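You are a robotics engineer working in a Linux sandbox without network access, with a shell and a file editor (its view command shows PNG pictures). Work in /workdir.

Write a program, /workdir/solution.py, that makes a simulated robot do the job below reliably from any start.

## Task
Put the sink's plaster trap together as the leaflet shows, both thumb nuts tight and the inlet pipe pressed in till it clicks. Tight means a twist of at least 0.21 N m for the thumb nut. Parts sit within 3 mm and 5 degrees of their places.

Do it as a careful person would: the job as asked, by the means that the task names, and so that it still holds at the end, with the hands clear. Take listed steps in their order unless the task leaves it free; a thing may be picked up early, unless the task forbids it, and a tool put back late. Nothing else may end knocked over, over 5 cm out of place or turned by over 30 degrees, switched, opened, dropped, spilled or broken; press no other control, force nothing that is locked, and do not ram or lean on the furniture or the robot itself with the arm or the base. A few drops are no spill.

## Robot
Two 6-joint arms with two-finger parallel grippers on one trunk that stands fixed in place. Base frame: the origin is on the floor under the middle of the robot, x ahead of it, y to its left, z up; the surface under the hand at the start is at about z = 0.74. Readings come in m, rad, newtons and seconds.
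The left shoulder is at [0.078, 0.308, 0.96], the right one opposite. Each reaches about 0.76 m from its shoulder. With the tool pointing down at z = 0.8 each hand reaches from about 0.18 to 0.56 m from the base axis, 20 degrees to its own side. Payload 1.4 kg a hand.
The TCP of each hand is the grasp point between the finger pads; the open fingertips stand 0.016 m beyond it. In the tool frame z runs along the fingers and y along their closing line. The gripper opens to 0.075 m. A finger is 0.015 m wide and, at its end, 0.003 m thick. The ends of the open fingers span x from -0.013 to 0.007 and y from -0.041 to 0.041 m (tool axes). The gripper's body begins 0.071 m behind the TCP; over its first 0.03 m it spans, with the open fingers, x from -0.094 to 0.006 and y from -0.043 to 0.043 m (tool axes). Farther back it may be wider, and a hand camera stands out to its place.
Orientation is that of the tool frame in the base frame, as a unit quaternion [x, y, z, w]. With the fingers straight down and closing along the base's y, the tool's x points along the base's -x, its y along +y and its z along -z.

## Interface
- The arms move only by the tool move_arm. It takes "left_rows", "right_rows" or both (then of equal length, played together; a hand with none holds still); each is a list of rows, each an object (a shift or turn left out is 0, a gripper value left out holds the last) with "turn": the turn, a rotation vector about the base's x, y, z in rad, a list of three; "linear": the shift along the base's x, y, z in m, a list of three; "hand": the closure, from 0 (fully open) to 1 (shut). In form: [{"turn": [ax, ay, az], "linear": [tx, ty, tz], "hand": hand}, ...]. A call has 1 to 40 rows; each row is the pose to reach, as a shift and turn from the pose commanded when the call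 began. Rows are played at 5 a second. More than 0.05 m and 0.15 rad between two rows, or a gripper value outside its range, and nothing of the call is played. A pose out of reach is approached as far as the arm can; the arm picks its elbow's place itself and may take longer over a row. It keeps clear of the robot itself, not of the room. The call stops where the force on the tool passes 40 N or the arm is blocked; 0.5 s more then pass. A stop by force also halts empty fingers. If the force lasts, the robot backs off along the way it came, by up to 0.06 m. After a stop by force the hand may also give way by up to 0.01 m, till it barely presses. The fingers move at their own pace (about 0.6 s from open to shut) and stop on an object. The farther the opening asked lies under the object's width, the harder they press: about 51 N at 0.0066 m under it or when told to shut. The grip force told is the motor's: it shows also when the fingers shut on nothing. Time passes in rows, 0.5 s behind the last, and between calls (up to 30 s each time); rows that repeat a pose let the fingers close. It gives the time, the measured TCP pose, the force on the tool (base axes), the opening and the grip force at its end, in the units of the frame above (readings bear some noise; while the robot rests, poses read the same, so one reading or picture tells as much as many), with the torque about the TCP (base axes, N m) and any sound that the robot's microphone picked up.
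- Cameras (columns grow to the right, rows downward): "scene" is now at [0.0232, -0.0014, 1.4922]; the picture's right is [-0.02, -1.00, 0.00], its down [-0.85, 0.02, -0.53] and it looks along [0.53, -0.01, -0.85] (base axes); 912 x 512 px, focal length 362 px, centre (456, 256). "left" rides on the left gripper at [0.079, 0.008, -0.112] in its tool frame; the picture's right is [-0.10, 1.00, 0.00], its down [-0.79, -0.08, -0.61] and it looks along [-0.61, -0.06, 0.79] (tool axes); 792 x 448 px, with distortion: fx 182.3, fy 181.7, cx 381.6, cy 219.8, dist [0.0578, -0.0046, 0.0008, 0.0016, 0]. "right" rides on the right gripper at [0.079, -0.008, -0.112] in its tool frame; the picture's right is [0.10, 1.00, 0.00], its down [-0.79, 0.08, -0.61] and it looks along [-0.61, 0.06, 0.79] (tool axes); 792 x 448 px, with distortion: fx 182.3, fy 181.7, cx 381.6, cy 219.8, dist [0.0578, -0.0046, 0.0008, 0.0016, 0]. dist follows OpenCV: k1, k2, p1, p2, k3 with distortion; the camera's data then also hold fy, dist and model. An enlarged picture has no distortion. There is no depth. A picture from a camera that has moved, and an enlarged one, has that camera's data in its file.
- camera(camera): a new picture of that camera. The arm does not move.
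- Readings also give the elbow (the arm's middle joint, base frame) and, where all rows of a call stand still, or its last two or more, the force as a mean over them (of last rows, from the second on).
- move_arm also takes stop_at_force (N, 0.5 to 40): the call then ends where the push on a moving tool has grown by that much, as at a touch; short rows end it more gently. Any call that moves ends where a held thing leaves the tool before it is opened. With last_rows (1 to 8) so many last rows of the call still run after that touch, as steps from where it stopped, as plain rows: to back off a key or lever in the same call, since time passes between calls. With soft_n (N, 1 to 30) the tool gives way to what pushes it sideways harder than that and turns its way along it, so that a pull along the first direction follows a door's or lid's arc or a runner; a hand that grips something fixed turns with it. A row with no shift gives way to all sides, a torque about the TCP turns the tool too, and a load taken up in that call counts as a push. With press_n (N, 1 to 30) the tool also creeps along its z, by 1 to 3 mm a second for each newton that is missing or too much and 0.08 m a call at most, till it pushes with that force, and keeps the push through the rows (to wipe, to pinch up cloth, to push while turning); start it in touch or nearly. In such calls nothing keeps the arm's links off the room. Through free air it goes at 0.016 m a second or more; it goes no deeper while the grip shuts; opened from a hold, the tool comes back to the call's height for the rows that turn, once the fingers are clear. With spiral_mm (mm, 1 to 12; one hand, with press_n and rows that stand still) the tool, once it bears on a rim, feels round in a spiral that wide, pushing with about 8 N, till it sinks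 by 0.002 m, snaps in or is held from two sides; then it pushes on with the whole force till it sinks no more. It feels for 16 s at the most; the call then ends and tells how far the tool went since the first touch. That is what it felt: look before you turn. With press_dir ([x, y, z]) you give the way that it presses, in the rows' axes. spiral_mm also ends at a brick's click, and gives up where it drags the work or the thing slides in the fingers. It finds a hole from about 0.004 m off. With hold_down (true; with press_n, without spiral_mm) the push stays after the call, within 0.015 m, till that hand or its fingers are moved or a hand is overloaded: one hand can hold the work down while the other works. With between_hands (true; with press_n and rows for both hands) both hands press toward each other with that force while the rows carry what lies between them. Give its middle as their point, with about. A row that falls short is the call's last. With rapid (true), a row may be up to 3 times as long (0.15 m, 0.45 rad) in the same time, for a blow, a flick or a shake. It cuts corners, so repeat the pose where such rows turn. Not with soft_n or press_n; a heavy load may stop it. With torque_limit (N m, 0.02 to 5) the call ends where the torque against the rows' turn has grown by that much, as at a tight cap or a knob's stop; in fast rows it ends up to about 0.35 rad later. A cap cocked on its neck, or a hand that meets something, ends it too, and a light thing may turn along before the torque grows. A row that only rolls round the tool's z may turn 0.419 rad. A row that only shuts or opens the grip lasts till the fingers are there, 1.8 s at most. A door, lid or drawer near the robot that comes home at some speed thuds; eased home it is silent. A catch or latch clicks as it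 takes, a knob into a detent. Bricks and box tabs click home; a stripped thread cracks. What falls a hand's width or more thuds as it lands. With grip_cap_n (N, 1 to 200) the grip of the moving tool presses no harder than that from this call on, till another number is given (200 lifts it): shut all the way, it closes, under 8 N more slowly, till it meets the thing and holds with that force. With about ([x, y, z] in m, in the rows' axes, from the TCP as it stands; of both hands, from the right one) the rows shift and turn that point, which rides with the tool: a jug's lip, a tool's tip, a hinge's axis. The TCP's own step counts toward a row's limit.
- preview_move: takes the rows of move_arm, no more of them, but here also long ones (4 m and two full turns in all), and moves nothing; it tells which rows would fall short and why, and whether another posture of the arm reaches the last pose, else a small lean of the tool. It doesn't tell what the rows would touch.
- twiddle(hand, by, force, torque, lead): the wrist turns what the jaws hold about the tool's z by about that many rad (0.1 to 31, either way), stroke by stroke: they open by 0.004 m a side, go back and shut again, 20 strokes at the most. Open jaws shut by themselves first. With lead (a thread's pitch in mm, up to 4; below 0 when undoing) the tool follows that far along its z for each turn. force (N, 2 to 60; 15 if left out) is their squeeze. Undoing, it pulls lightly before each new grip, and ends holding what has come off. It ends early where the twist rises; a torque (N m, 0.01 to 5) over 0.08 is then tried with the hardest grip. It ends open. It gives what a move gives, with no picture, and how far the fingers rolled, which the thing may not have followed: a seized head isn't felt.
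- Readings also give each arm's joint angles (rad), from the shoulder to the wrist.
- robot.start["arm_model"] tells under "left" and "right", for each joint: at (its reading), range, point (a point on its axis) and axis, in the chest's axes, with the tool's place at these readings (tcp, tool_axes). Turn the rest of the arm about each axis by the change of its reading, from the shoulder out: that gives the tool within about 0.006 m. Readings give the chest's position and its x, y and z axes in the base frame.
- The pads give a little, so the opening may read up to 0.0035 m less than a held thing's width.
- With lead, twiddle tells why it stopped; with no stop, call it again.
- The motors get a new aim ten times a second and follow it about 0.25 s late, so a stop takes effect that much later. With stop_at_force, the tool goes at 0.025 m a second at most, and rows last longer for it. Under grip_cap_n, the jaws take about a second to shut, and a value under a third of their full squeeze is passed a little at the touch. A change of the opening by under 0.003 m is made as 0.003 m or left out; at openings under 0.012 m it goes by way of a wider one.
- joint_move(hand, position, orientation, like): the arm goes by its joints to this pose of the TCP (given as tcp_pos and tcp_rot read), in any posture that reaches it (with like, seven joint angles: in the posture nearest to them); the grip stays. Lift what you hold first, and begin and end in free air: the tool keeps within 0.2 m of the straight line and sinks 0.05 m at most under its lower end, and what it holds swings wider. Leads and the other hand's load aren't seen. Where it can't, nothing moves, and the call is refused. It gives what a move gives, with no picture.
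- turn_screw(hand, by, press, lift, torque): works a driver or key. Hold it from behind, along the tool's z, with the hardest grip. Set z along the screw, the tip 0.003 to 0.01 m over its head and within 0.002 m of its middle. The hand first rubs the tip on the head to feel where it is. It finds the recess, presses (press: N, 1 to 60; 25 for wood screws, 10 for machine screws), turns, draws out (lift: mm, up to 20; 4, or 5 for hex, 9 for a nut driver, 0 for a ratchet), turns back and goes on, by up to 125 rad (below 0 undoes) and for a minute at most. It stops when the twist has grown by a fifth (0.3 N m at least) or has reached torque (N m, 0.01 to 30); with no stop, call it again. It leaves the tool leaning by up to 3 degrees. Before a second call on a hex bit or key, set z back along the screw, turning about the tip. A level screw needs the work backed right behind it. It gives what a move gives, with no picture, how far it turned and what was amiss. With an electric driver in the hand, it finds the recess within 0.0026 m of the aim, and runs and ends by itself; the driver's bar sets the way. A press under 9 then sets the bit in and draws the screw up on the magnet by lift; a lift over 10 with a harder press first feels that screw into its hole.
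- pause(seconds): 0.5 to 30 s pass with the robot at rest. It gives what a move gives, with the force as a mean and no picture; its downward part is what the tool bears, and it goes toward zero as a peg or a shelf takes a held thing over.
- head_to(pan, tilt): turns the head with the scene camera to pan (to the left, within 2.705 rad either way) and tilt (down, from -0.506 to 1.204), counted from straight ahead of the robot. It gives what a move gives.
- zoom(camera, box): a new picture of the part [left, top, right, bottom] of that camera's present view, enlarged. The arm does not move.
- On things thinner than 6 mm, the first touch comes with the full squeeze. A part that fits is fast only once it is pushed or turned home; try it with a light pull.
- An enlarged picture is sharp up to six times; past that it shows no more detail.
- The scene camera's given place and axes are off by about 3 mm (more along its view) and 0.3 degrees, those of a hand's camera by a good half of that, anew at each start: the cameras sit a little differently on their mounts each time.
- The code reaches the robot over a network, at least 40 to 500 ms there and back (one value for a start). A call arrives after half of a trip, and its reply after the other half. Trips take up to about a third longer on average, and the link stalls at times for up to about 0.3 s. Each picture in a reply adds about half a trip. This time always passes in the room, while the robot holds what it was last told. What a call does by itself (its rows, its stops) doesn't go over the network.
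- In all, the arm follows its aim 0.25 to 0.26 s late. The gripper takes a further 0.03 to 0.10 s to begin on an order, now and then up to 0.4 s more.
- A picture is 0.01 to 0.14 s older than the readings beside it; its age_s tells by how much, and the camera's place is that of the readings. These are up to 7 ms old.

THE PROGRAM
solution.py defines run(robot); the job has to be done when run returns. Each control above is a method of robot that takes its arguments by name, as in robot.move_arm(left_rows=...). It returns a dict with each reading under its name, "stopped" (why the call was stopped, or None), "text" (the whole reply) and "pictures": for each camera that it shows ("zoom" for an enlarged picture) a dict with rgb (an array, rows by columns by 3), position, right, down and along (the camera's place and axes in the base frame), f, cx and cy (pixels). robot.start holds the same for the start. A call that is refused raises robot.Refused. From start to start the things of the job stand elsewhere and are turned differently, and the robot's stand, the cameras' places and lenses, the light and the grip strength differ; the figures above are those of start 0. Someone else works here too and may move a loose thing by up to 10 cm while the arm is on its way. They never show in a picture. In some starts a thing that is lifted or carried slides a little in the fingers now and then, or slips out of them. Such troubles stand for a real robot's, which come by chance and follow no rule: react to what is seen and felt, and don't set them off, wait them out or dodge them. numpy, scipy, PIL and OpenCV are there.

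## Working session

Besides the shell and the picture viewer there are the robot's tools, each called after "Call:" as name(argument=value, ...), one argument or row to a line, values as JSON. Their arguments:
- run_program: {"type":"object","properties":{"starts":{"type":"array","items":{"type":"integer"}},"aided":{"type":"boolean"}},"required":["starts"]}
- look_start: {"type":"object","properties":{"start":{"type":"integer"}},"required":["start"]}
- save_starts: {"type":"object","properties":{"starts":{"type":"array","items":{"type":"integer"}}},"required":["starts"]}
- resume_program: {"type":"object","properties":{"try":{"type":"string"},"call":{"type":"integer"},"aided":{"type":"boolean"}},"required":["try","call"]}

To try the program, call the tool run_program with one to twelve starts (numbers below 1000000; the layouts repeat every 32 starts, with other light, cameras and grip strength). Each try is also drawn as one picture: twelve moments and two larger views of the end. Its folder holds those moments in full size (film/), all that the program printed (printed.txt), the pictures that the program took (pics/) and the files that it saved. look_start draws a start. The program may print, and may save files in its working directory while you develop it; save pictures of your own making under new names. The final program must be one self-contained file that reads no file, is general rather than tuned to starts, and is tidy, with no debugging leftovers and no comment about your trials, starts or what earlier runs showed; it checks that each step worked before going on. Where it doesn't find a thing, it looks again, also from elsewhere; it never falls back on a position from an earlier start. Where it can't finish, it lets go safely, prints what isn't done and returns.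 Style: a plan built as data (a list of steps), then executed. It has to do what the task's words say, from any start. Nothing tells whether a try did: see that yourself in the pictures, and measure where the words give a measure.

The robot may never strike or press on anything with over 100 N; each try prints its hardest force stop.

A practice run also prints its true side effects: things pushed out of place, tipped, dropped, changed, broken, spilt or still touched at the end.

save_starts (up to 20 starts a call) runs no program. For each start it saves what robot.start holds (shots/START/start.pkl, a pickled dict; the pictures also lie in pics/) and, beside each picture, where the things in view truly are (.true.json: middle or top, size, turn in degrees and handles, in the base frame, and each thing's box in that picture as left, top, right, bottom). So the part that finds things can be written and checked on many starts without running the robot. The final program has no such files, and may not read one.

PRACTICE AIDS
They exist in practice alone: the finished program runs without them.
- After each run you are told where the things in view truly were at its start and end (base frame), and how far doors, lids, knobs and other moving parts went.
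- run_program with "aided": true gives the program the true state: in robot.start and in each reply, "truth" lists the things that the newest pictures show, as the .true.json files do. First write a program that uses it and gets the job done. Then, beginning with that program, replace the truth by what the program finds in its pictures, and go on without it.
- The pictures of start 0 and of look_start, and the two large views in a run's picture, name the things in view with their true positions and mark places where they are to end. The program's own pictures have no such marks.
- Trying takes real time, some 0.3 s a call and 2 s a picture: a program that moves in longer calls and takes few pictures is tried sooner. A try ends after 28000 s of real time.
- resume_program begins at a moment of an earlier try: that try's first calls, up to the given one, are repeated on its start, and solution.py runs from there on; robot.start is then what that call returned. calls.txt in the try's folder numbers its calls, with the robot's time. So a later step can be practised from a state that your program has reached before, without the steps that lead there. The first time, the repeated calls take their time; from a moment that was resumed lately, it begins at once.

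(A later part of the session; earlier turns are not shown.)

```bash
cd /workdir; cat src/g_plan.py
```

```text
# ---------------------------------------------------------------- ways to hold the parts

PAD = np.array([-2, 0, 8]) * MM
RELEASE_PLAY, APPROACH = 9 * MM, 45 * MM


def hold_at(point, heading, lean):
    """The tool with its pads at a point (mm): pointing down, leaned towards x, then turned about z."""
    return pose(np.array(point) * MM) @ spin(Z, heading * DEG) @ spin(Y, np.pi - lean * DEG) @ pose(-PAD)


@dataclass
class Grasp:
    """Tool poses in the part's frame: where the fingers shut, and where they then hold it. They come
    with so much play, and askew by so many degrees."""
    take: np.ndarray
    hold: np.ndarray
    play: float
    skew: float
    cost: float


def grasp(point, heading, lean, cost=0.0, skew=0):
    hold = hold_at(point, heading, lean)
    return Grasp(hold @ pose(PAD) @ spin(X, skew * DEG) @ pose(-PAD), hold, 0.04 if abs(skew) > 10 else 0.022,
                 abs(skew), cost + min((lean / 50) ** 2, 1) + (skew / 15) ** 2)


@dataclass
class Handling:
    """The grasps of a part, its width in them, its lift off the table and the poses it is set down in."""
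    grasps: list
    width: float
    lift: float
    stands: list = field(default_factory=list)

    def each(self, name):
        return np.array([getattr(grasp, name) for grasp in self.grasps])


def weir_handling(colour):
    """By the middle of the top edge, or, from afar, by a corner and askew."""
    top = WEIR_HEIGHTS[colour]
    return Handling([grasp((0, 0, top - 9), 90, lean) for lean in range(-40, 41, 10)]
                    + [grasp((0, -40, top - depth), 90, lean, 5 - depth / 3, skew) for depth, lean, skew
                       in product((6, 9), (40, 48, 54, 59, 63, 66), range(-45, 46, 3))], 5 * MM, 0.1)


def handlings():
    upright = [np.eye(4)]
    nut = Handling([grasp((0, 0, 11.5), 0, lean) for lean in (-30, -15, 0, 15, 25, 32, 38, 44, 50)],
                   28 * MM, 0.045, upright)
    return {
        **{colour + " weir": weir_handling(colour) for colour in SLOTS},
        "tank": Handling([grasp((0, y, 79), heading, lean) for y, heading, lean
                          in product((-68, 68), (90, 270), range(-50, 51, 10))], 29 * MM, 0.045),
        "lid": Handling([grasp((x, 0, 17 + abs(lean) / 17), heading, lean, (x / 40) ** 2) for x, heading, lean
                         in product((-12, 2, 18, 33), (0, 180), (-51, -45, -38, -30, -15, 0, 15, 30, 38, 45, 51))],
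                        14.5 * MM, 0.05, turned(np.eye(4), 30)),
        "basket": Handling([grasp((0, 0, 68), 0, lean) for lean in range(-150, 151, 10)], 48 * MM, 0.07,
                           upright * 4 + turned(lying(basket_shape(), 87 * DEG), 30)),
        "first nut": nut,
        "second nut": nut,
        "pipe": Handling([grasp((0, 0, 52), 0, lean) for lean in range(-150, 151, 10)], 42 * MM, 0.06,
                         upright * 4 + turned(lying(pipe_shape(), 83 * DEG), 30)),
    }


# ---------------------------------------------------------------- obstacles and reach

def shortage(value, least, ample):
    """A cost that grows from 0 to 1 as a value falls from ample to least, and is infinite below."""
    share = np.maximum(ample - value, 0) / (ample - least)
    return np.where(share > 1, np.inf, share ** 2)


def reach_cost(arm, tools, rise):
    """How hard it is for the arm to be at the tool poses and that far above them."""
    costs = []
    for height in (0, rise):
        _, spare, room = arm.reach(shifted(tools, Z * height))
        costs.append(2 * shortage(spare, 3 * MM, 0.035) + 2 * shortage(room, 0.08, 0.35))
    radius = np.linalg.norm(tools[..., :2, 3] - arm.links(PARK)[0, :2, 3], axis=-1)
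    return np.maximum(*costs) + 0.3 * radius


def surface(part, T=None, coarse=False):
    """Points on a part where it is, or at the given poses."""
    step = 2.5 * part.shape.step if coarse else 0.6 * part.shape.step
    return apply(part.pose() if T is None else T, part.shape.cloud(step))


class Terrain:
    """The heights of the things on the table, each widened by a few margins."""

    CELL, CORNER, CELLS = 2 * MM, np.array([-0.1, -0.8]), np.array([560, 800])
    MARGINS = np.array([2, 6, 12, 24]) * MM

    def __init__(self, *clouds):
        points = np.vstack(clouds)
        heights = np.zeros(self.CELLS, np.float32)
        np.maximum.at(heights.ravel(), self.index(points), points[:, 2])
        discs = [cv2.getStructuringElement(cv2.MORPH_ELLIPSE, (size, size))
                 for size in 2 * np.rint(self.MARGINS / self.CELL).astype(int) + 1]
        self.levels = [cv2.dilate(heights, disc).ravel() + np.float32(0.7 * margin)
                       for disc, margin in zip(discs, self.MARGINS)]

    def index(self, points):
        row, column = (np.clip((points[..., k] - self.CORNER[k]) / self.CELL, 0, self.CELLS[k] - 1).astype(np.int32)
                       for k in (0, 1))
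        return row * self.CELLS[1] + column

    def cost(self, poses, points, prices, above_table=-1.0):
        """For a cloud at each of the poses, the price of the widest margin that it keeps (or of none)."""
        kept = []
        for batch in np.array_split(poses.astype(np.float32), len(poses) // 500 + 1):
            p = np.swapaxes(batch[:, :3, :3] @ points.T.astype(np.float32) + batch[:, :3, 3:], 1, 2)
            cells, z = self.index(p), p[..., 2]
            kept.append(sum((z > level[cells]).all(1) for level in self.levels) * (z.min(1) > TABLE + above_table))
        return np.array(prices, float)[np.concatenate(kept)]

    def hand_cost(self, tools, opening):
        opening = round(opening / MM)
        cost = self.cost(tools, finger_points(opening), (np.inf, 1.5, 0.3, 0, 0), 0.5 * MM)
        free = np.isfinite(cost)
        lowest = apply(tools[free], palm_points(opening))[..., 2].min(1, initial=np.inf)
        cost[free] += (self.cost(tools[free], palm_points(opening), (np.inf, np.inf, 2.5, 0.6, 0))
                       + 2 * shortage(lowest - TABLE, 0, 0.018))
        return cost

    def arm_cost(self, arm, q, opening):
        *frames, tools = arm.links(q)
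        cost = self.hand_cost(tools, opening)
        for shape, poses in zip(LINK_SHAPES[1:], frames[1:]):
            free = np.isfinite(cost)
            cost[free] += self.cost(poses[free], shape.cloud(0.036), (np.inf, np.inf, np.inf, 1, 0))
        return cost

    def grasp_cost(self, arm, tools, opening, rise):
        """The cost of reach and of tight spots for an array of tool poses."""
        cost = reach_cost(arm, tools, rise)
        free = np.isfinite(cost)
        cost[free] += self.arm_cost(arm, arm.reach(tools[free])[0], opening)
        return cost


# ---------------------------------------------------------------- routes

HOP_COST, DRAG_COST = 3.0, 3.0


@dataclass(eq=False)
class Step:
    """A part, its seat in the tank's frame and the skill that fastens it. Steps with one number may go in
    any order. Heights count from the seat: the part comes down from hover, meets its guides at mouth
    and is well in them at inside. It may be let go at any of the drops."""
    number: int
    name: str
    part: Part
    seat: np.ndarray
    hover: float
    mouth: float
    inside: float
    fasten: str = "lower"
    most_lean: float = 50 * DEG
    drops: tuple = (0.0,)
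    done: bool = False

    def entered(self):
        return isinstance(self.part.parent, Part) and (self.part.relative() - self.seat)[2, 3] < self.inside


@dataclass
class Hop:
    """One carry. Its goal is on the table or, with a step, in the tank's frame."""
    arm: Arm
    part: Part
    grasp: Grasp
    goal: np.ndarray
    step: Step = None


def variants(part, poses):
    """The poses with each of the turns that make no difference to the part."""
    count = part.shape.symmetry
    return poses[..., None, :, :] @ spin(Z, np.arange(count) * 2 * np.pi / count)


class Planner:
    """Chooses arms, grasps, resting places and paths."""

    def __init__(self, world):
        self.world, self.arms, self.tank = world, list(world.arms.values()), world.tank
        self.handlings = handlings()
        self.failures = []

    def terrain(self, but=()):
        held = [arm.held for arm in self.arms]
        return Terrain(self.world.clutter + Z * 0.04, *map(surface, self.world.known([*but, *held])))

    def table(self, terrain, part, poses, taking, rise):
        """Costs by arm, pose, grasp and variant of taking the part at, or bringing it to, the poses."""
        handling = self.handlings[part.name]
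        tools = variants(part, poses)[:, None] @ handling.each("take" if taking else "hold")[:, None]
        plays = handling.each("play") if taking else np.full(len(handling.grasps), RELEASE_PLAY)
        costs = np.empty((2, *tools.shape[:3]))
        for play in set(plays):
            costs[:, :, plays == play] = [terrain.grasp_cost(arm, tools[:, plays == play], handling.width + play, rise)
                                          for arm in self.arms]
        return costs + taking * handling.each("cost")[:, None]

    def take_costs(self, part, without=()):
        """By arm, grasp and variant, for the part where it is. A full hand can only keep what it has."""
        handling = self.handlings[part.name]
        costs = self.table(self.terrain(without), part, part.steadied()[None], True, APPROACH)[:, 0]
        for hop in self.failures:
            if hop.part is part:
                unlike = np.array([np.hypot(gap(grasp.hold, hop.grasp.hold)[1] / DEG, grasp.skew - hop.grasp.skew)
                                   for grasp in handling.grasps])
                costs[self.arms.index(hop.arm)] += 0.3 + np.exp(-(unlike[:, None] / 12) ** 2)
        costs[[bool(arm.held) or part.parent in self.arms for arm in self.arms]] = np.inf
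        if part.parent in self.arms:
            unlike = np.abs(handling.each("hold") @ part.relative() - np.eye(4)).sum((1, 2))
            costs[self.arms.index(part.parent), unlike.argmin()] = 0
        return costs

    def easiest_first(self, steps):
        """Sort the steps that are due by how well their parts can be taken."""
        due = [step for step in steps if step.number == steps[0].number]
        steps[:len(due)] = sorted(due, key=lambda step: self.take_costs(step.part).min() if step.part.known() else np.inf)

    def movable(self, steps):
        return [step for step in steps if step.part.known() and step.part.parent is None
                and self.handlings[step.part.name].stands and np.isfinite(self.take_costs(step.part)).any()]

    def seat_costs(self, step, places, mind_others):
        """By arm, place of the tank, grasp and variant; also the poses of the variants in the tank's frame.
        What stands round the tank may be left out of account."""
        handling, tank = self.handlings[step.part.name], self.tank.pose()
        opening = handling.width + RELEASE_PLAY
        drops = np.repeat(step.drops, step.part.shape.symmetry)
        seats = shifted(np.tile(variants(step.part, step.seat), (len(step.drops), 1, 1)), drops[:, None] * Z)
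        holds, which = np.unique(handling.each("hold").round(9), axis=0, return_inverse=True)
        tools = seats @ holds[:, None]
        inside = [part for part in self.world.known([step.part]) if part.root() is self.tank]
        base = Terrain(*map(surface, inside)).hand_cost((tank @ tools).reshape(-1, 4, 4), opening).reshape(tools.shape[:2])
        base += drops / 0.02
        base[tilt_of(tools @ spin(Y, np.pi)) > step.most_lean + DEG] = np.inf
        free = np.isfinite(base)
        rise = (step.hover - np.broadcast_to(drops, base.shape)[free])[:, None]
        rolls = (-90, 0, 90) if step.fasten == "screw" else (0,)
        costs = np.full((2, len(places), *base.shape), np.inf)
        placed, others = places[:, None] @ tools[free], mind_others and self.terrain([step.part, *inside])
        for arm, cost in zip(self.arms, costs):
            reach = np.max([reach_cost(arm, placed @ spin(Z, roll * DEG), rise) for roll in rolls], 0)
            if others:
                within = np.isfinite(reach)
                reach[within] += others.arm_cost(arm, arm.reach(placed[within])[0], opening) / 2
            cost[:, free] = base[free] + reach
        return costs[:, :, which.ravel()], seats

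    def spots(self, terrain, part):
        """Poses in which the part can be set down clear of everything, and their costs."""
        grid = product(np.arange(0.21, 0.62, 0.025), np.arange(-0.315, 0.32, 0.035), self.handlings[part.name].stands)
        poses = np.array([shifted(T, (x, y, TABLE)) for x, y, T in grid]).reshape(-1, 4, 4)
        cloud = surface(part, np.eye(4), coarse=True)
        cost = terrain.cost(poses, cloud, (np.inf, np.inf, np.inf, 1, 0))
        cost[~self.world.on_top(apply(poses, np.clip(cloud, -0.07, 0.07) * (1, 0.7, 1)), 0.012).all(1)] = np.inf
        for hop in self.failures:
            if not hop.step:
                cost += 3 * (np.linalg.norm((poses - hop.goal)[:, :3, 3], axis=1) < 0.07)
        free = np.random.default_rng(0).permutation(np.flatnonzero(np.isfinite(cost)))[:500]
        return poses[free], cost[free]

    def route(self, step, place=None, swept=None):
        """The first hop of the cheapest chain of carries that seats the part. With a place for the tank
        and the points that it sweeps on its way there, the part waits clear of those."""
        part, handling = step.part, self.handlings[step.part.name]
        terrain, take = self.terrain(but=[part]), self.take_costs(part)
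        seat, seats = self.seat_costs(step, (self.tank.pose() if place is None else place)[None], place is None)
        seat = seat[:, 0]
        chains = [] if swept is not None else [(seat, seats, step)]
        if handling.stands and not step.entered() and (not chains or (take.min(2) + seat.min(2)).min() > HOP_COST):
            spots, spot_costs = self.spots(terrain, part)
            give = self.table(terrain, part, spots, False, handling.lift) + spot_costs[:, None, None]
            again = give.min(3) + handling.each("cost") + HOP_COST
            to_go = seat.min(2)
            extra = 0 if swept is None else Terrain(swept).cost(
                spots, surface(part, np.eye(4), coarse=True), (np.inf, np.inf, np.inf, 3, 0))
            for _ in range(2 * bool(len(spots))):
                resting = (again + to_go[:, None]).min((0, 2)) + extra
                onward = (give + resting[:, None, None]).swapaxes(1, 2).reshape(*to_go.shape, -1)
                chains.append((onward, variants(part, spots).reshape(-1, 4, 4), None))
                to_go, extra = onward.min(2), 0
        totals = np.array([take.min(2) + costs.min(2) for costs, _, _ in chains])
        if not np.isfinite(totals).any():
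            raise Trouble(f"there is no way to bring the {part.name} to its place")
        chain, a, g = np.unravel_index(totals.argmin(), totals.shape)
        (costs, goals, seating), chosen = chains[chain], handling.grasps[g]
        chosen = replace(chosen, take=variants(part, np.eye(4))[take[a, g].argmin()] @ chosen.take)
        return Hop(self.arms[a], part, chosen, goals[costs[a, g].argmin()], seating)

    def step_costs(self, step, places, mind_others=True):
        """What a step would cost with the tank at each of the places."""
        take = self.take_costs(step.part).min(2) if step.part.known() else np.inf
        if not np.isfinite(take).any():
            take = np.full((2, 1), HOP_COST)
        if self.handlings[step.part.name].stands:
            take = np.minimum(take, take.min() + HOP_COST + self.handlings[step.part.name].each("cost"))
        return (self.seat_costs(step, places, mind_others)[0].min(3) + take[:, None]).min((0, 2))

    def drag(self, steps, clear_of=None):
        """A hop that brings the tank to where the steps are easiest, or one that clears its way there;
        None if it is best left where it is. It may have to end clear of some points."""
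        world, here = self.world, self.tank.pose()
        if clear_of is None and self.step_costs(steps[0], here[None])[0] < HOP_COST:
            return None
        grid = product(np.arange(0.28, 0.58, 0.025), np.arange(-0.24, 0.25, 0.03), np.arange(-60, 61, 15) * DEG)
        places = np.array([here] + [on_table(x, y, yaw_of(here) + turn) for x, y, turn in grid])
        cloud = surface(self.tank, np.eye(4), coarse=True)
        places = places[world.on_top(apply(places, cloud[cloud[:, 2] < MM]), 0.012).all(1)
                        | (np.arange(len(places)) == 0)]
        ways = np.array([[between(here, T, share) for share in (0.2, 0.4, 0.6, 0.8, 1)] for T in places])
        movable = self.movable(steps)
        fixed = self.terrain([step.part for step in movable] + [part for part in world.parts if part.root() is self.tank])
        cost = fixed.cost(ways.reshape(-1, 4, 4), cloud, (np.inf, np.inf, 3, 1, 0)).reshape(-1, 5).max(1)
        cost[0] = 0
        places, ways, cost = (a[np.isfinite(cost)] for a in (places, ways, cost))
        pull = self.table(fixed, self.tank, places, False, 0.045)[..., 0] + self.take_costs(self.tank)[:, None, :, 0]
        blocked = np.array([Terrain(surface(step.part)).cost(ways.reshape(-1, 4, 4), cloud, (1, 1, 1, 0, 0))
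                            .reshape(-1, 5).max(1) for step in movable]).reshape(-1, len(places))
        cost += DRAG_COST + pull.min((0, 2)) + HOP_COST * blocked.sum(0)
        cost[0] = 0
        if clear_of is not None:
            cost += Terrain(clear_of).cost(places, cloud, (np.inf, np.inf, np.inf, 1, 0))
        free = np.isfinite(cost)
        cost[free] += self.step_costs(steps[0], places[free])
        free = np.isfinite(cost)
        for step in steps[1:]:
            later = np.minimum(self.step_costs(step, places[free], False), 100)
            cost[free] += np.minimum(later, later.min(initial=100) + 2 * DRAG_COST)
        while best := cost.argmin():
            if not blocked[:, best].any():
                a, g = np.unravel_index(pull[:, best].argmin(), pull[:, best].shape)
                return Hop(self.arms[a], self.tank, self.handlings["tank"].grasps[g], places[best])
            swept = np.vstack([surface(self.tank, between(here, places[best], share)) for share in np.linspace(0, 1, 9)])
            with suppress(Trouble):
                return self.route(movable[blocked[:, best].argmax()], places[best], swept)
            cost[blocked.any(0) & (np.linalg.norm((places - places[best])[:, :3, 3], axis=1) < 0.045)] = np.inf
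        return None

    def make_room(self, steps):
        """A hop that takes away what keeps the hands from the first step's part; None if nothing does."""
        part = steps[0].part
        now = self.take_costs(part)
        if now.min() < HOP_COST or part.parent:
            return None
        movable = self.movable(steps[1:])
        without = [step.part for step in movable]
        costs = self.take_costs(part, without)
        if tank_in_way := not np.isfinite(costs).any():
            costs = self.take_costs(part, without + [other for other in self.world.parts if other.root() is self.tank])
        a, g, variant = np.unravel_index(costs.argmin(), costs.shape)
        if not costs.min() + HOP_COST < now[a].min():
            return None
        tool = variants(part, part.steadied())[variant] @ self.handlings[part.name].grasps[g].take
        hand = apply(tool, hand_shape(70, True).cloud(5 * MM))
        hand = hand[hand[:, 2] < TABLE + 0.12]
        if tank_in_way:
            return self.drag(steps, hand)
        nearest = min(movable, key=lambda step: distance.cdist(surface(step.part, coarse=True), hand).min())
        return self.route(nearest, self.tank.pose(), hand)

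    def next_hop(self, steps):
        return self.make_room(steps) or self.drag(steps) or self.route(steps[0])

    def path(self, arm, goal, opening):
        """Joint angles to pass through to get to the goal with a wide berth."""
        terrain, start = self.terrain(), arm.joints()

        def detours(q):
            above, spare, room = arm.reach(np.array([shifted(arm.links(q)[3], Z * up) for up in (0.05, 0.12)]))
            raised = list(above[(spare > 3 * MM) & (room > 0.03)])
            return [[]] + [[via] for via in raised] + [
                before + [tucked(q)] for before in [[]] + [[via] for via in raised]]

        def leg_cost(a, b):
            length = gap(forward(arm.side, a), forward(arm.side, b))[0] + 0.15 * np.abs(b - a).max()
            q = np.linspace(a, b, int(length / 0.012) + 2)
            tools, width = arm.links(q)[3], round(opening / MM)
            clouds = [finger_points(width)] + ([surface(arm.held, arm.held.relative(), True)] if arm.held else [])
            tight = terrain.arm_cost(arm, q, opening) + sum(
                terrain.cost(tools, cloud, (np.inf, 8, 3, 0.5, 0), 0.01) for cloud in clouds)
            return length * (1 + 4 * np.minimum(tight, 1000).mean()) + 0.05, np.isfinite(tight[1:]).all()

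        best, legs = (np.inf, None), {}
        for out, back in product(detours(start), detours(goal)):
            points = [start, *out, *back[::-1], goal]
                key = a.tobytes() + b.tobytes()
                legs[key] = legs.get(key) or leg_cost(a, b)
            costs, free = zip(*(legs[a.tobytes() + b.tobytes()] for a, b in zip(points, points[1:])))
            if all(free) and sum(costs) < best[0]:
                best = sum(costs), points[1:]
        if best[1] is None:
            raise Trouble(f"the {arm.side} arm finds no free way")
        return best[1]


def assembly(world):
    """The plan: the steps of the leaflet, in its order."""
    def at(x=0, y=0, z=0):
        return pose(np.array([x, y, z]) * MM)

    lid_top = RIM + LID_THICKNESS
    return [
        *(Step(1, f"slide the {weir.name} into its slots", weir, at(x=slot, z=FLOOR), 0.105, 0.08, 0.07,
               most_lean=70 * DEG, drops=(0, 0.015, 0.03, 0.045)) for weir, slot in zip(world.weirs, SLOTS.values())),
        Step(2, "stand the basket in its ring", world.basket, at(x=INLET_X, z=FLOOR), 0.105, 0.0094, 0.003),
        Step(3, "put the lid on", world.lid, at(z=RIM), 0.045, 0.02, 0.01, most_lean=52 * DEG),
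        *(Step(4, f"tighten the {nut.name}", nut, at(y=y, z=lid_top), 0.045, 0.016, 0.009, "screw", 0)
          for nut, y in zip(world.nuts, (-STUD_Y, STUD_Y))),
        Step(5, "press the inlet pipe in", world.pipe, at(x=INLET_X, z=lid_top + 1), 0.045, 0.015, 0.006,
             "press", 20 * DEG),
    ]
```

```bash
cd /workdir; cat src/e_arm.py src/d_belief.py
```

```text
# ---------------------------------------------------------------- arms

FULL_OPENING = 0.075
STIFFNESS = np.array([80.0, 80.0, 80.0, 10.0, 10.0, 10.0])
FRICTION = np.array([0.18, 0.75, 0.55, 0.3, 0.28, 0.33]) * DEG
SHAKE = np.array([0.5, 1.5, -1.2, 0.8, 0.6, 0.7]) * DEG
PLAY = np.full(6, 0.2 * DEG)
STRETCHED = 55 * DEG
PARK = np.array([-0.9, -0.2, 1.75, 1.42, np.pi / 2, 0.0])


def tucked(q):
    """The parking posture, turned to where the arm points at q."""
    return np.r_[q[0], PARK[1:]]


class Arm:
    """One arm. Joint angles are true ones: the readings plus the offsets that the cameras found."""

    def __init__(self, world, side):
        self.world, self.side, self.belief = world, side, world.belief
        self.belief.forget(side + " base", spread((13, 11, 4), (0.02, 0.02, 0.3)))
        self.belief.forget(side + " joints", np.array([0.8, 1, 1.3, 2.8, 2.5, 2.5]) * DEG)
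        self.belief.forget(side + " play", PLAY)
        self.belief.forget(side + " camera", spread((1.7, 1.7, 3), 0.25))
        self.read_joints = np.zeros(6)
        self.read(world.robot.start)
        self.lead = np.stack([np.zeros(6), FRICTION], 1)
        self.lead_covariance = np.tile(np.diag([0.1, 0.04]) * DEG ** 2, (6, 1, 1))
        self.resume()
        self.held = None

    def read(self, reply):
        self.reported = pose(reply[self.side + "_tcp_pos"],
                             Rotation.from_quat(reply[self.side + "_tcp_rot"]).as_rotvec())
        self.opening = reply[self.side + "_grip_width"]
        joints = inverse(self.side, self.reported)[0]
        moved = np.linalg.norm(joints - self.read_joints)
        if moved > 0.006:
            self.belief.forget(self.side + " play", PLAY, 0.9 * np.exp(-moved / 0.5))
        self.read_joints = joints

    def offsets(self):
        return self.belief[self.side + " joints"] + self.belief[self.side + " play"]

    def joints(self):
        return self.read_joints + self.offsets()

    def base(self):
        return twist(self.belief[self.side + " base"])

    def links(self, q):
        return self.base() @ links(self.side, q)

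    def pose(self):
        return self.links(self.joints())[3]

    def target(self):
        """The tool's pose that was last aimed at."""
        return self.links(self.aim + self.offsets())[3]

    def roll(self):
        """The last joint's angle in degrees, clockwise as seen from behind the tool."""
        return self.joints()[5] / DEG * (1 if self.side == "right" else -1)

    def blocks(self):
        return [f"{self.side} {block}" for block in ("base", "joints", "play")]

    def reach(self, T):
        """Joint angles for tool poses, the reach to spare and the room left to the joints' ends."""
        q, spare = inverse(self.side, inv(self.base()) @ T)
        read = q - self.offsets()
        return q, spare, np.minimum(read - JOINT_MIN, JOINT_MAX - read).min(-1)

    def solve(self, T):
        q, spare, room = self.reach(T)
        if spare < 1 * MM or room < 0.01:
            raise Trouble(f"the {self.side} arm does not reach the place")
        return q

    def resume(self):
        """Go on from where the arm is, after the robot has changed its own command."""
        self.commanded, self.aim = self.reported, self.read_joints
        self.heading, self.trim = np.zeros(6), np.zeros(3)
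        self.lead[:, 0] = 0
        self.lead_covariance[:, 0, 0] += (0.5 * DEG) ** 2

    def play(self, poses, opening=None, **options):
        """Send poses, as the robot reads them, in as many rows and calls as they need."""
        rows = [self.commanded]
        for T in poses:
            last = rows[-1]
            count = int(max(np.divide(gap(last, T), (0.045, 0.14)))) + 1
            rows += [between(last, T, (k + 1) / count) for k in range(count)]
        hand = {} if opening is None else {"hand": float(np.clip(1 - opening / FULL_OPENING, 0, 1))}
        for first in range(1, len(rows), 40):
            batch, start = rows[first:first + 40], self.commanded
            turns = Rotation.from_matrix(np.array(batch)[:, :3, :3] @ start[:3, :3].T).as_rotvec()
            reply = self.world.call("move_arm", **options, **{self.side + "_rows": [
                {"linear": (T - start)[:3, 3].tolist(), "turn": turn.tolist(), **hand}
                for T, turn in zip(batch, turns)]})
            self.commanded = batch[-1]
            if "out of reach" in reply["text"]:
                reply["stopped"] = reply["stopped"] or "out of reach"
            if reply["stopped"]:
                self.resume()
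                break
        return reply

    def grip(self, opening, **options):
        return self.play([self.commanded], opening, **options)

    def command(self, aim, heading):
        q = aim + self.lead[:, 0] + self.lead[:, 1] * heading
        return shifted(forward(self.side, np.clip(q, JOINT_MIN + 0.015, JOINT_MAX - 0.015)), self.trim)

    def error(self):
        return (self.target() - self.pose())[:3, 3]

    def take_up(self, axes=1.0):
        """Make up, from now on, for what the tool has missed its aim by."""
        self.trim += axes * np.clip(self.error(), -0.01, 0.01)

    def behind(self):
        return inverse(self.side, self.commanded)[0] - self.read_joints

    def learn_lead(self, joints):
        """Correct the sag and the friction of some joints from how far they stayed behind."""
        behind = self.behind()
        for j in np.flatnonzero(joints):
            h = np.array([1, self.heading[j]])
            P = self.lead_covariance[j] + np.diag([0.08, 0.04]) ** 2 * DEG ** 2
            gain = P @ h / (h @ P @ h + (0.2 * DEG) ** 2)
            self.lead[j] += gain * np.clip(behind[j] - h @ self.lead[j], -DEG, DEG)
            self.lead_covariance[j] = P - np.outer(gain, h @ P)
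        self.lead[:, 0] = np.clip(self.lead[:, 0], -2.5 * DEG, 2.5 * DEG)
        self.lead[:, 1] = np.clip(self.lead[:, 1], 0.4 * FRICTION, 2 * FRICTION)

    def follow(self, path, free=True, strains=0.0, **options):
        """Pass through joint angles, one a row, leading each joint by what friction holds it back."""
        poses, before, path = [], self.read_joints, np.array(path) - self.offsets()
        for aim, strained in zip(path, path + strains):
            self.heading = np.clip(self.heading + (aim - self.aim) / (0.15 * DEG), -1, 1)
            self.aim = aim
            poses.append(self.command(strained, self.heading))
        reply = self.play(poses, **options)
        if free:
            if reply["stopped"] or np.linalg.norm(self.error()) > 0.03:
                raise Trouble(f"the {self.side} arm was held up on its way")
            if self.aim[2] > STRETCHED:
                self.learn_lead((np.abs(self.heading) == 1) & (np.abs(self.aim - before) > DEG))
        return reply

    def go(self, waypoints, **options):
        """Move through joint angles, easing into each of them."""
        path, self.trim = [self.aim + self.offsets()], np.zeros(3)
        for q in waypoints:
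            start = path[-1]
            travel = np.divide(gap(forward(self.side, start), forward(self.side, q)), (0.04, 0.13))
            path += [start + (q - start) * share for share in eased(max(*travel, np.abs(q - start).max() / 0.13))]
        return self.follow(path[1:], **options)

    def slide(self, T, pace=0.015, **options):
        """Move the tool in a straight line to T, by at most pace a row."""
        start = self.target()
        shares = eased(max(np.divide(gap(start, T), (pace, 5 * pace))))
        return self.follow([self.solve(between(start, T, share)) for share in shares], **options)

    def strain(self, q, point):
        """How far the joints give for each newton with which the tool bears down on a point."""
        T, moved = self.links(q)[3], self.links(q + 1e-6 * np.eye(6))[3]
        return (point[2] - apply(moved @ inv(T), point)[:, 2]) / 1e-6 / STIFFNESS

    def bear(self, poses, forces, point):
        """Pass through poses while bearing straight down on a point with the given forces."""
        path = [self.solve(T) for T in poses]
        strains = np.array([self.strain(q, point) for q in path]) * np.reshape(forces, (-1, 1))
        return self.follow(path, False, strains)

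    def shake(self, poses, strength, dying=10):
        """Pass through poses with the joints shaken to and fro, so that friction cannot hold them off.
        The shaking dies down over some rows at the last pose."""
        rows = []
        for k, share in enumerate(np.r_[np.ones(len(poses)), np.linspace(0.9, 0, dying)]):
            self.aim = self.solve(poses[min(k, len(poses) - 1)]) - self.offsets()
            rows.append(self.command(self.aim + SHAKE * strength * share * (-1) ** k, 0))
        self.heading = np.zeros(6)
        return self.play(rows)

    def settle(self, T, tolerance):
        """Slide to a pose and, if friction or sag keep the tool off it, shake it there."""
        self.slide(T, free=False)
        for attempt in range(5):
            if np.linalg.norm(self.error()) < tolerance + attempt * 0.4 * MM:
                break
            self.take_up(0.5 * (attempt > 0))
            self.shake([T] * 2, 1, 10 + 4 * attempt)

    def roll_torque(self, reply):
        """The torque against a clockwise roll: the mean of its reading and of what the last joint's lag tells."""
        lag = abs(self.behind()[5] - self.lead[5, 0]) - FRICTION[5]
        return (reply[self.side + "_torque"][2] + STIFFNESS[5] * lag) / 2


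def eased(steps):
    """Shares of a move that begins and ends slowly, and is no faster than one of so many even steps."""
    share = np.linspace(0, 1, int(1.5 * steps) + 3)[1:]
    return share ** 2 * (3 - 2 * share)
# ---------------------------------------------------------------- what is known

def spread(shift, turn):
    """Standard deviations of a twist, from mm and degrees."""
    return np.r_[np.ones(3) * shift * MM, np.ones(3) * turn * DEG]


class Belief:
    """One Gaussian over blocks of six errors each: of cameras, of joints and of the parts' poses."""

    def __init__(self):
        self.slices, self.mean, self.covariance = {}, np.zeros(0), np.zeros((0, 0))

    def __getitem__(self, name):
        return self.mean[self.slices[name]]

    def forget(self, name, deviations, keep=0.0):
        """Let a block fall back, wholly or in part, to zero with the given deviations."""
        if name not in self.slices:
            self.slices[name] = slice(len(self.mean), len(self.mean) + 6)
            self.mean, self.covariance = np.pad(self.mean, (0, 6)), np.pad(self.covariance, (0, 6))
        block = self.slices[name]
        self.mean[block] *= keep
        self.covariance[block] *= keep
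        self.covariance[:, block] *= keep
        self.doubt(name, deviations * np.sqrt(1 - keep ** 2))

    def doubt(self, name, deviations):
        """Widen a block by six independent deviations, or along each row of a matrix."""
        block, rows = self.slices[name], np.diag(deviations) if np.ndim(deviations) == 1 else deviations
        self.covariance[block, block] += rows.T @ rows

    def jacobian(self, predict, names):
        """How the pose that predict() returns is twisted by the errors of the named blocks."""
        back, H = inv(predict()), np.zeros((6, len(self.mean)))
        for name, k in product(names, range(6)):
            i = self.slices[name].start + k
            self.mean[i] += 1e-6
            D = (back @ predict()) / 1e-6
            self.mean[i] -= 1e-6
            H[:, i] = D[0, 3], D[1, 3], D[2, 3], D[2, 1], D[0, 2], D[1, 0]
        return H

    def uncertainty(self, predict, names):
        H = self.jacobian(predict, names)
        return H @ self.covariance @ H.T

    def learn(self, predict, names, fit):
        """Iterated Kalman update with a fit of the pose that predict() returns."""
        before = self.mean.copy()
        for _ in range(3):
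            H = self.jacobian(predict, names)
            gain = self.covariance @ H.T @ inv(fit.information @ H @ self.covariance @ H.T + np.eye(6))
            miss = H @ (self.mean - before) - untwist(inv(fit.C) @ predict())
            self.mean = before + gain @ (fit.information @ miss + fit.pull)
        self.covariance -= gain @ fit.information @ H @ self.covariance
        self.covariance = (self.covariance + self.covariance.T) / 2


class Part:
    """A thing with a pose on the table (parent None), in a hand or on another part.
    One that sways can lean about its y axis while it stands on the table."""

    def __init__(self, belief, name, shape, rests, sway=0.0):
        self.belief, self.name, self.shape, self.rests, self.sway = belief, name, shape, rests, sway
        self.parent = self.local = self.pivot = None

    def put(self, T, deviations, parent=None, pivot=None):
        """Start anew from a pose; its errors are along the parent's axes and about the pivot."""
        self.parent = parent
        self.local = T if parent is None else inv(parent.pose()) @ T
        self.pivot = apply(self.local, self.shape.middle) if pivot is None else pivot
        self.belief.forget(self.name, deviations)
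        self.loosen()

    def loosen(self, deviations=np.zeros(6)):
        """Allow that it has moved or swayed unseen."""
        self.belief.doubt(self.name, deviations)
        if self.parent is None:
            axis = self.local[:3, 1] * self.sway
            self.belief.doubt(self.name, np.r_[np.cross(axis, self.pivot - self.local[:3, 3]), axis][None])

    def lose(self):
        self.parent = self.local = None

    def root(self):
        """The part on which this one sits, or else itself."""
        return self.parent if isinstance(self.parent, Part) else self

    def known(self):
        return self.root().local is not None

    def relative(self):
        error = self.belief[self.name]
        return pose(self.pivot + error[:3], error[3:]) @ shifted(self.local, -self.pivot)

    def pose(self):
        return self.relative() if self.parent is None else self.parent.pose() @ self.relative()

    def steadied(self):
        """Its pose without the sway, which the fingers take out as they shut."""
        T = self.pose()
        return pose(T[:3, 3], Z * yaw_of(T)) if self.parent is None and tilt_of(T) < 4 * self.sway else T

    def middle(self):
        return apply(self.pose(), self.shape.middle)

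    def blocks(self):
        return [self.name] + ([] if self.parent is None else self.parent.blocks())
```

```bash
cd /workdir; cat src/f_world.py src/a_geometry.py
```

```text
# ---------------------------------------------------------------- the room

WORK_AREA = ((0.17, -0.45), (0.85, 0.45))
MIDDLE = on_table(0.45, 0)
GONE, SEEN, FOUND = 0.15, 0.25, 0.33


def turned(rest, step, upto=360):
    return [spin(Z, angle * DEG) @ rest for angle in np.arange(0, upto, step)]


def lying(shape, tilt):
    """The pose of a shape that lies over the table's origin, with its z tilted that far towards x."""
    T = spin(Y, tilt)
    T = shifted(T, -apply(T, shape.middle) * (1, 1, 0))
    return shifted(T, -Z * apply(T, shape.cloud(MM * 2))[:, 2].min())


def loose(shift, turn, tilt=0):
    """Deviations of a thing on the table that may be off by so many mm and degrees."""
    return spread((shift, shift, 0.2 + tilt), (0.1 + tilt, 0.1 + tilt, turn))


def gripped(shift, turn):
    """Deviations of a thing between the pads, which leave it free only in their plane."""
    return spread((shift, 0.5, shift), (1, turn, 1))


class World:
    """The robot, and all that its cameras have told about itself and the things before it.

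    Places are those that the scene camera sees, once it has been levelled on the table.
    """

    def __init__(self, robot):
        self.robot, self.belief = robot, Belief()
        self.belief.forget("scene camera", spread((0, 0, 6), (0.35, 0.35, 0)))
        self.arms = {side: Arm(self, side) for side in SIDES}
        self.lenses = {name: {**picture, "rgb": None, "size": np.array(picture["rgb"].shape[1::-1])}
                       for name, picture in robot.start["pictures"].items()}
        self.mounts = {name: View(name, picture).reported for name, picture in robot.start["pictures"].items()}
        for side, arm in self.arms.items():
            self.mounts[side] = inv(arm.reported) @ self.mounts[side]
        self.parts, self.sounds = [], []
        self.table, self.clutter = None, np.zeros((0, 3))

        upright = np.eye(4)
        self.tank = self.add("tank", tank_shape(), turned(upright, 5))
        self.lid = self.add("lid", lid_shape(), turned(upright, 5))
        self.weirs = [self.add(colour + " weir", weir_shape(colour), turned(pose(Z * RACK_FLOOR * MM), 6, 180), 2.5 * DEG)
                      for colour in SLOTS]
        self.basket = self.add("basket", basket_shape(), [upright] + turned(lying(basket_shape(), 87 * DEG), 12))
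        self.nuts = [self.add(name, nut_shape(), [upright]) for name in ("first nut", "second nut")]
        self.pipe = self.add("pipe", pipe_shape(), [upright, lying(pipe_shape(), np.pi)]
                             + turned(lying(pipe_shape(), 83 * DEG), 12))
        self.loose_parts = list(self.parts)
        self.rack = self.add("rack", rack_shape(), [])
        self.leaflet = self.add("leaflet", leaflet_shape(), [])

    def add(self, name, shape, rests, sway=0.0):
        self.parts.append(Part(self.belief, name, shape, np.array(rests), sway))
        return self.parts[-1]

    def known(self, but=()):
        return [part for part in self.parts if part.known() and part not in but]

    def call(self, name, **arguments):
        reply = getattr(self.robot, name)(**arguments)
        self.sounds += re.findall("[a-z]+", str(reply.get("heard") or ""))
        if "t" in reply:
            for arm in self.arms.values():
                arm.read(reply)
        return reply

    # ---- pictures

    def camera_pose(self, camera, reported):
        error = twist(self.belief[camera + " camera"])
        if camera in self.arms:
            arm = self.arms[camera]
            return arm.pose() @ inv(arm.reported) @ reported @ error
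        return MIDDLE @ error @ inv(MIDDLE) @ reported

    def turn_head(self, pan, tilt):
        self.call("head_to", pan=pan, tilt=tilt)
        self.mounts["scene"] = self.wide_view().reported

    def wide_view(self):
        return View("scene", self.call("camera", camera="scene")["pictures"]["scene"])

    def picture(self, camera, points, margin=0.012):
        """An enlarged picture of the points and a margin round them, taken at rest."""
        lens, mount = self.lenses[camera], self.mounts[camera]
        expected = self.arms[camera].reported @ mount if camera in self.arms else mount
        p = apply(inv(self.camera_pose(camera, expected)), points)
        rays = np.clip(p[:, :2] / np.maximum(p[:, 2:], 0.03), -2, 2)
        rays *= 1 + lens.get("dist", [0])[0] * (rays ** 2).sum(1, keepdims=True)
        pixels = np.clip(rays * lens["f"] + (lens["cx"], lens["cy"]), 0, lens["size"])
        extent = np.ptp(pixels, axis=0) + 2 * margin * lens["f"] / max(p[:, 2].mean(), 0.05)
        half = lens["size"] / 2 * np.clip((extent / lens["size"]).max(), 1 / 6, 0.8)
        middle = np.clip((pixels.min(0) + pixels.max(0)) / 2, half, lens["size"] - half)
        box = np.r_[middle - half, middle + half].round(1).tolist()
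        view = View(camera, self.call("zoom", camera=camera, box=box)["pictures"]["zoom"])
        if gap(view.reported, expected)[0] > 3.5 * MM:
            self.call("pause", seconds=3)
            view = View(camera, self.call("zoom", camera=camera, box=box)["pictures"]["zoom"])
        return view

    def hider(self, view, but=()):
        """A test of which points, given in the camera's frame, lie behind known things or the arms."""
        solids = [(part.shape, part.pose()) for part in self.known(but)]
        for side, arm in self.arms.items():
            *frames, tool = arm.links(arm.joints())
            solids.append((hand_shape(round(arm.opening / MM), side != view.camera), tool))
            solids += [] if side == view.camera else zip(LINK_SHAPES, frames)
        camera = self.camera_pose(view.camera, view.reported)
        solids = [(shape, inv(T) @ camera) for shape, T in solids]
        return lambda points: np.any([shape.hides(apply(T, points), T[:3, 3]) for shape, T in solids], 0)

    def prediction(self, view, part):
        """The part's pose before the camera as a function of the belief, and the blocks it depends on."""
        names = [view.camera + " camera"] + part.blocks()
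        names += self.arms[view.camera].blocks() if view.camera in self.arms else []
        return lambda: inv(self.camera_pose(view.camera, view.reported)) @ part.pose(), list(dict.fromkeys(names))

    def fit(self, view, part):
        predict, names = self.prediction(view, part)
        covariance = 1.5 * self.belief.uncertainty(predict, names) + np.diag(spread(0.3, 0.15) ** 2)
        return fit_edges(view, part.shape, predict(), covariance, self.hider(view, [part]))

    def excuses(self, part):
        """Ways in which a part may have moved unseen: what has moved and how far, the support below which
        that is tried, and by how much it has to better it."""
        root = part.root()
        if part.parent in self.arms.values():
            return [(part, gripped(4, 6), 0.5, 0.06), (part, gripped(10, 15), FOUND, 0.15)]
        if root in self.loose_parts and part in (root, self.face(root)):
            return [(root, loose(5, 4), 0.5, 0.06), (root, loose(12, 10), FOUND, 0.21), (root, loose(8, 6, 7), 0.4, 0.21)]
        return []

    def best_fit(self, view, part):
        """Fit a part where it is thought to be and, if that is not borne out well, with more freedom."""
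        fit, before = self.fit(view, part), self.belief.covariance
        if fit is None or fit.shown < (0.06 if fit.support > 0.45 else 0.2):
            return None
        kept = before
        for moved, deviations, enough, gain in self.excuses(part):
            if fit.support < enough:
                self.belief.covariance = before.copy()
                moved.loosen(deviations)
                wider = self.fit(view, part)
                if wider and wider.shown > 0.2 and wider.support > max(SEEN, fit.support) + gain:
                    fit, kept = wider, self.belief.covariance
        self.belief.covariance = kept
        return fit

    def measure(self, view, part):
        """Learn from the part's edges in a picture. True if it shows, False if not, None if its place is hidden."""
        fit = self.best_fit(view, part)
        if fit and fit.support > SEEN:
            self.belief.learn(*self.prediction(view, part), fit)
        return fit and bool(fit.support > SEEN)

    def look(self, camera, parts, margin=0.012):
        """Measure parts in one picture of them; tells of each whether it shows."""
        view = self.picture(camera, np.vstack([apply(part.pose(), part.shape.cloud(0.02)) for part in parts]), margin)
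        return [self.measure(view, part) for part in parts]

    # ---- finding things

    def overview(self):
        (near, right), (far, left) = WORK_AREA
        return self.picture("scene", np.array(list(product((near, far), (right, left), (TABLE,)))))

    def explained(self, view, part, T):
        """Whether known things stand where the part would be at T, or would hide it."""
        marks = apply(inv(self.camera_pose(view.camera, view.reported)) @ T, np.vstack(list(part.shape.marks.values())))
        foot = apply(T, part.shape.middle) * (1, 1, 0) + Z * (TABLE + MM)
        others = [(other.shape, inv(other.pose())) for other in self.known([self.rack] * (part in self.weirs))]
        return self.hider(view)(marks).mean() > 0.85 or any(
            shape.hides(apply(back, [foot]), apply(back, foot + Z))[0] for shape, back in others)

    def face(self, part):
        """What shows of a part: of the closed tank, that is the lid."""
        return self.lid if self.lid.parent is part else part

    def adopt(self, view, part, T, fit):
        """Take a part to be where a fit has shown it."""
        up = (self.camera_pose(view.camera, view.reported) @ fit.C)[2, :3]
        part.put(T, loose(30, 20, 15 * (np.linalg.norm(up - T[2, :3]) > 3 * (DEG + part.sway))))
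        self.belief.learn(*self.prediction(view, self.face(part)), fit)

    def find(self, search, part):
        """Try the likeliest poses in close pictures and keep the best, if any bears out."""
        part.lose()
        face, best = self.face(part), None
        offset = np.eye(4) if face is part else face.relative()
        candidates = [(score, T) for score, T in search.candidates(face.shape, part.rests @ offset, 40)
                      if not self.explained(search.view, face, T)][:8]
        for score, T in candidates:
            if best and (score < 0.7 * candidates[0][0] or (best[2].support > 0.48 and part.shape.symmetry > 1)):
                break
            part.put(T @ inv(offset), loose(search.cell / MM, 4))
            view = self.picture(search.view.camera, apply(T, face.shape.cloud(0.02)), 0.02)
            fit = self.best_fit(view, face)
            if fit and fit.shown > 0.25 and fit.support > (best[2].support if best else FOUND):
                best = view, part.pose(), fit
        part.lose()
        if best:
            self.adopt(best[0], part, *best[1:])

    def search(self, view, region=WORK_AREA, cell=3 * MM):
        return Search(view, self.camera_pose(view.camera, view.reported), region, cell)

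    def find_fixtures(self, wide_view):
        """The rack is where the weirs stand in it, and the leaflet stands behind the tank."""
        weirs = [weir for weir in self.weirs if weir.known()]
        T = on_table(*np.mean([weir.middle() for weir in weirs], 0)[:2], yaw_of(weirs[0].pose()))
        self.rack.put(T, loose(3, 1))
        view = self.picture("scene", apply(T, self.rack.shape.cloud(0.02)), 0.05)
        fit = self.fit(view, self.rack)
        if fit and fit.support > SEEN:
            self.adopt(view, self.rack, T, fit)
        behind = apply(self.tank.pose(), Y * 0.16)[:2]
        self.leaflet.rests = np.array([spin(Z, yaw_of(self.tank.pose()) + turn * DEG) @ spin(X, -LEAFLET_LEAN)
                                       for turn in range(-27, 28, 3)])
        self.find(self.search(wide_view, (behind - 0.135, behind + 0.135), 6 * MM), self.leaflet)

    def stays(self, view, part):
        """Whether a part is about where it was. If the wide picture leaves a doubt, a close one measures it."""
        fit, middle = self.fit(view, part), part.shape.middle
        if fit and fit.support > 0.45:
            if np.linalg.norm(apply(fit.C - self.prediction(view, part)[0](), middle)) < 2 * MM:
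                return True
        return self.look(view.camera, [part], 0.03) != [False]

    def locate(self, view, parts):
        """Check loose parts in a picture, and search it for those that are not where they were."""
        missing = [part for part in parts if not (part.known() and self.stays(view, self.face(part)))]
        for part in missing:
            part.lose()
        search = missing and self.search(view)
        for part in missing:
            self.find(search, part)

    def find_table(self, view):
        """The table top: a rectangle square to the rack, grown from round the parts till it meets an edge."""
        frame = on_table(0, 0, yaw_of(self.rack.pose()))
        feet = apply(inv(frame), np.vstack([apply(part.pose(), part.shape.cloud(0.02)) for part in self.known()]))
        feet = feet[feet[:, 2] < 0.02, :2]
        bounds = np.array([feet.min(0), feet.max(0)])
        image, C = view.balanced(), inv(self.camera_pose(view.camera, view.reported)) @ frame
        grown = bounds.copy()
        for end, axis in product((0, 1), repeat=2):
            out = bounds[end, axis] + np.arange(-0.014, 0.3, 0.002) * (2 * end - 1)
            points = np.zeros((len(out), 120, 3))
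            points[..., axis], points[..., 1 - axis] = out[:, None], np.linspace(*bounds[:, 1 - axis], 120)
            pixels = view.pixels(C, points).astype(np.float32)
            colours = cv2.remap(image, pixels, None, cv2.INTER_LINEAR, borderMode=cv2.BORDER_REPLICATE)
            step = np.percentile(np.abs(colours[3:] - colours[:-3]).max(2), 40, axis=1)
            unseen = view.shows(pixels[3:]).mean(1) < 0.5
            grown[end, axis] = out[np.append((step > 0.03) | unseen, True).argmax()]
        self.table = frame, grown

    def on_top(self, points, margin=0.0):
        frame, (low, high) = self.table
        p = apply(inv(frame), points)[..., :2]
        return ((p > low + margin) & (p < high - margin)).all(-1)

    def find_clutter(self, view):
        """Spots of the table on which the picture shows something that is not a known part."""
        grid = np.stack(np.meshgrid(*(np.arange(low, high, 4 * MM) for low, high in zip(*WORK_AREA)),
                                    TABLE, indexing="ij"), -1)[:, :, 0]
        image = view.balanced()
        odd = (np.ptp(image, axis=2) > 0.2) | (image.max(2) < 0.2) | (view.slopes()[0] > 0.93)
        C = inv(self.camera_pose(view.camera, view.reported))
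        odd = cv2.remap(cv2.blur(odd.astype(np.float32), (4, 4)), view.pixels(C, grid).astype(np.float32),
                        None, cv2.INTER_LINEAR) > 0.5
        odd &= self.on_top(grid, 0.012)
        near = ndimage.binary_dilation(odd, iterations=3)
        known = np.zeros_like(odd)
        known[near] = self.hider(view)(apply(C, grid[near]))
        self.clutter = grid[ndimage.binary_opening(odd & ~ndimage.binary_dilation(known, iterations=3), np.ones((2, 2)))]

    def take_stock(self):
        """With the arms out of the way, bring the places of all loose things up to date."""
        view = self.overview()
        self.locate(view, [part for part in self.loose_parts if part.parent is None])
        self.find_clutter(view)
"""Assemble the plaster trap: weirs, strainer basket, lid, thumb nuts and inlet pipe.

Parts are found and measured by fitting their edges to the pictures. Every carry is planned
against a height map of the table, and every fit is aimed by looking at the held part and
its seat in the same pictures. Lengths are in metres unless a name or a docstring says mm.
"""
import re
from contextlib import suppress
from dataclasses import dataclass, field, replace
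from functools import cache
from itertools import product

import cv2
import numpy as np
from scipy import ndimage
from scipy.spatial import distance
from scipy.spatial.transform import Rotation

MM = 0.001
DEG = np.pi / 180
TABLE = 0.74
X, Y, Z = np.eye(3)


class Trouble(Exception):
    """A step could not be carried out as planned."""


# ---------------------------------------------------------------- rigid motions

def pose(shift=(0, 0, 0), turn=(0, 0, 0)):
    """Homogeneous transform from a shift and a rotation vector."""
    T = np.eye(4)
    T[:3, :3] = cv2.Rodrigues(np.array(turn, float))[0]
    T[:3, 3] = shift
    return T


def spin(axis, angle):
    """A turn about an axis through the origin, or a stack of them for an array of angles."""
    x, y, z = axis
    K = np.array([[0, -z, y, 0], [z, 0, -x, 0], [-y, x, 0, 0], [0, 0, 0, 0]])
    angle = np.asarray(angle, float)[..., None, None]
    return np.eye(4) + np.sin(angle) * K + (1 - np.cos(angle)) * (K @ K)


def from_axes(x, y, z, origin):
    T = np.eye(4)
    T[:3] = np.column_stack([x, y, z, origin])
    u, _, v = np.linalg.svd(T[:3, :3])
    T[:3, :3] = u @ v
    return T


def inv(T):
    return np.linalg.inv(T)


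def twist(x):
    return pose(x[:3], x[3:])


def untwist(T):
    return np.r_[T[:3, 3], Rotation.from_matrix(T[:3, :3]).as_rotvec()]


def apply(T, points):
    """Transform points by one pose or by a stack of poses."""
    points = np.asarray(points, float)
    shift = T[..., None, :3, 3] if points.ndim > 1 else T[..., :3, 3]
    return points @ np.swapaxes(T[..., :3, :3], -1, -2) + shift


def shifted(T, by):
    T = T.copy()
    T[..., :3, 3] += by
    return T


def gap(A, B):
    """Distance and angle between two poses."""
    x = untwist(inv(A) @ B)
    return np.linalg.norm(x[:3]), np.linalg.norm(x[3:])


def between(A, B, share):
    turn = Rotation.from_matrix(B[:3, :3] @ A[:3, :3].T).as_rotvec()
    T = pose(turn=turn * share) @ A
    T[:3, 3] = A[:3, 3] + share * (B[:3, 3] - A[:3, 3])
    return T


def yaw_of(T):
    return np.arctan2(T[..., 1, 0], T[..., 0, 0])


def tilt_of(T):
    return np.arccos(np.clip(T[..., 2, 2], -1, 1))


def on_table(x, y, yaw=0.0):
    return pose((x, y, TABLE), Z * yaw)


# ---------------------------------------------------------------- arm kinematics

BASE = np.array([0.06, -0.3, 0.96])
SHOULDER, UPPER_ARM, WRIST_LINK = 0.02, 0.264, 0.074
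FOREARM, FOREARM_BEND = np.hypot(0.06, 0.245), np.arctan2(0.06, 0.245)
TCP_OFFSET = np.array([0.044, 0.0, 0.1663])
JOINT_MIN = np.array([-2.583, -1.536, 0.035, -1.536, 0.035, -2.059])
JOINT_MAX = np.array([3.019, 2.059, 3.054, 1.536, 3.107, 2.059])
DECK_CORNER = np.array([0.162, 0.848])
HAND_BALLS = np.array([(-29, 0, -54, 78), (86, 0, -110, 28), (-44, 0, -200, 80)]) * MM
MIRROR = np.diag([1.0, -1.0, 1.0, 1.0])
SIDES = ("left", "right")


def links(side, q):
    """Poses of the shoulder, elbow, wrist and tool for six joint angles, or for rows of them."""
    q = np.transpose(q)
    shoulder = shifted(spin(Z, q[0]), BASE) @ shifted(spin(Y, q[1]), X * SHOULDER)
    elbow = shoulder @ shifted(spin(Y, q[2]), Z * UPPER_ARM)
    wrist = elbow @ shifted(spin(Y, q[3]), (-0.06, 0, 0.245))
    tool = wrist @ shifted(spin(X, q[4] - np.pi / 2), Z * WRIST_LINK) @ spin(Z, q[5]) @ pose(TCP_OFFSET)
    frames = np.array([shoulder, elbow, wrist, tool])
    return MIRROR @ frames @ MIRROR if side == "left" else frames


def forward(side, q):
    return links(side, q)[3]


def body_gap(T):
    """How far the right hand at T stays from the robot's deck and from its own shoulder."""
    balls = apply(T, HAND_BALLS[:, :3])
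    deck = np.linalg.norm(np.maximum(balls[..., ::2] - DECK_CORNER, 0), axis=-1) - HAND_BALLS[:, 3]
    return np.minimum(deck.min(-1), np.linalg.norm(balls[..., 2, :] - BASE, axis=-1) - 0.19)


def inverse(side, T):
    """Joint angles for a tool pose (or a stack of them), and by what length it is within reach."""
    if side == "left":
        T = MIRROR @ T @ MIRROR
    R = T[..., :3, :3]
    centre = T[..., :3, 3] - R @ TCP_OFFSET - BASE
    heading = np.arctan2(centre[..., 1], centre[..., 0])
    c, s = np.cos(heading), np.sin(heading)
    across = c[..., None] * R[..., 1, :] - s[..., None] * R[..., 0, :]
    pitch = np.arctan2(c * R[..., 0, 2] + s * R[..., 1, 2], R[..., 2, 2])
    pitch = np.where(pitch < -1, pitch + 2 * np.pi, pitch)
    out = np.hypot(centre[..., 0], centre[..., 1]) - SHOULDER - WRIST_LINK * np.sin(pitch)
    up = centre[..., 2] - WRIST_LINK * np.cos(pitch)
    reach = np.hypot(out, up)
    bend = np.arccos(np.clip(
        (reach ** 2 - UPPER_ARM ** 2 - FOREARM ** 2) / (2 * UPPER_ARM * FOREARM), -1, 1))
    shoulder = np.arctan2(out, up) - np.arctan2(
        FOREARM * np.sin(bend), UPPER_ARM + FOREARM * np.cos(bend))
    elbow = bend + FOREARM_BEND
    q = np.stack([heading, shoulder, elbow, pitch - shoulder - elbow,
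                  np.arccos(np.clip(across[..., 2], -1, 1)),
                  np.arctan2(across[..., 0], across[..., 1])], -1)
    return q, np.minimum(UPPER_ARM + FOREARM - reach, body_gap(T))
```

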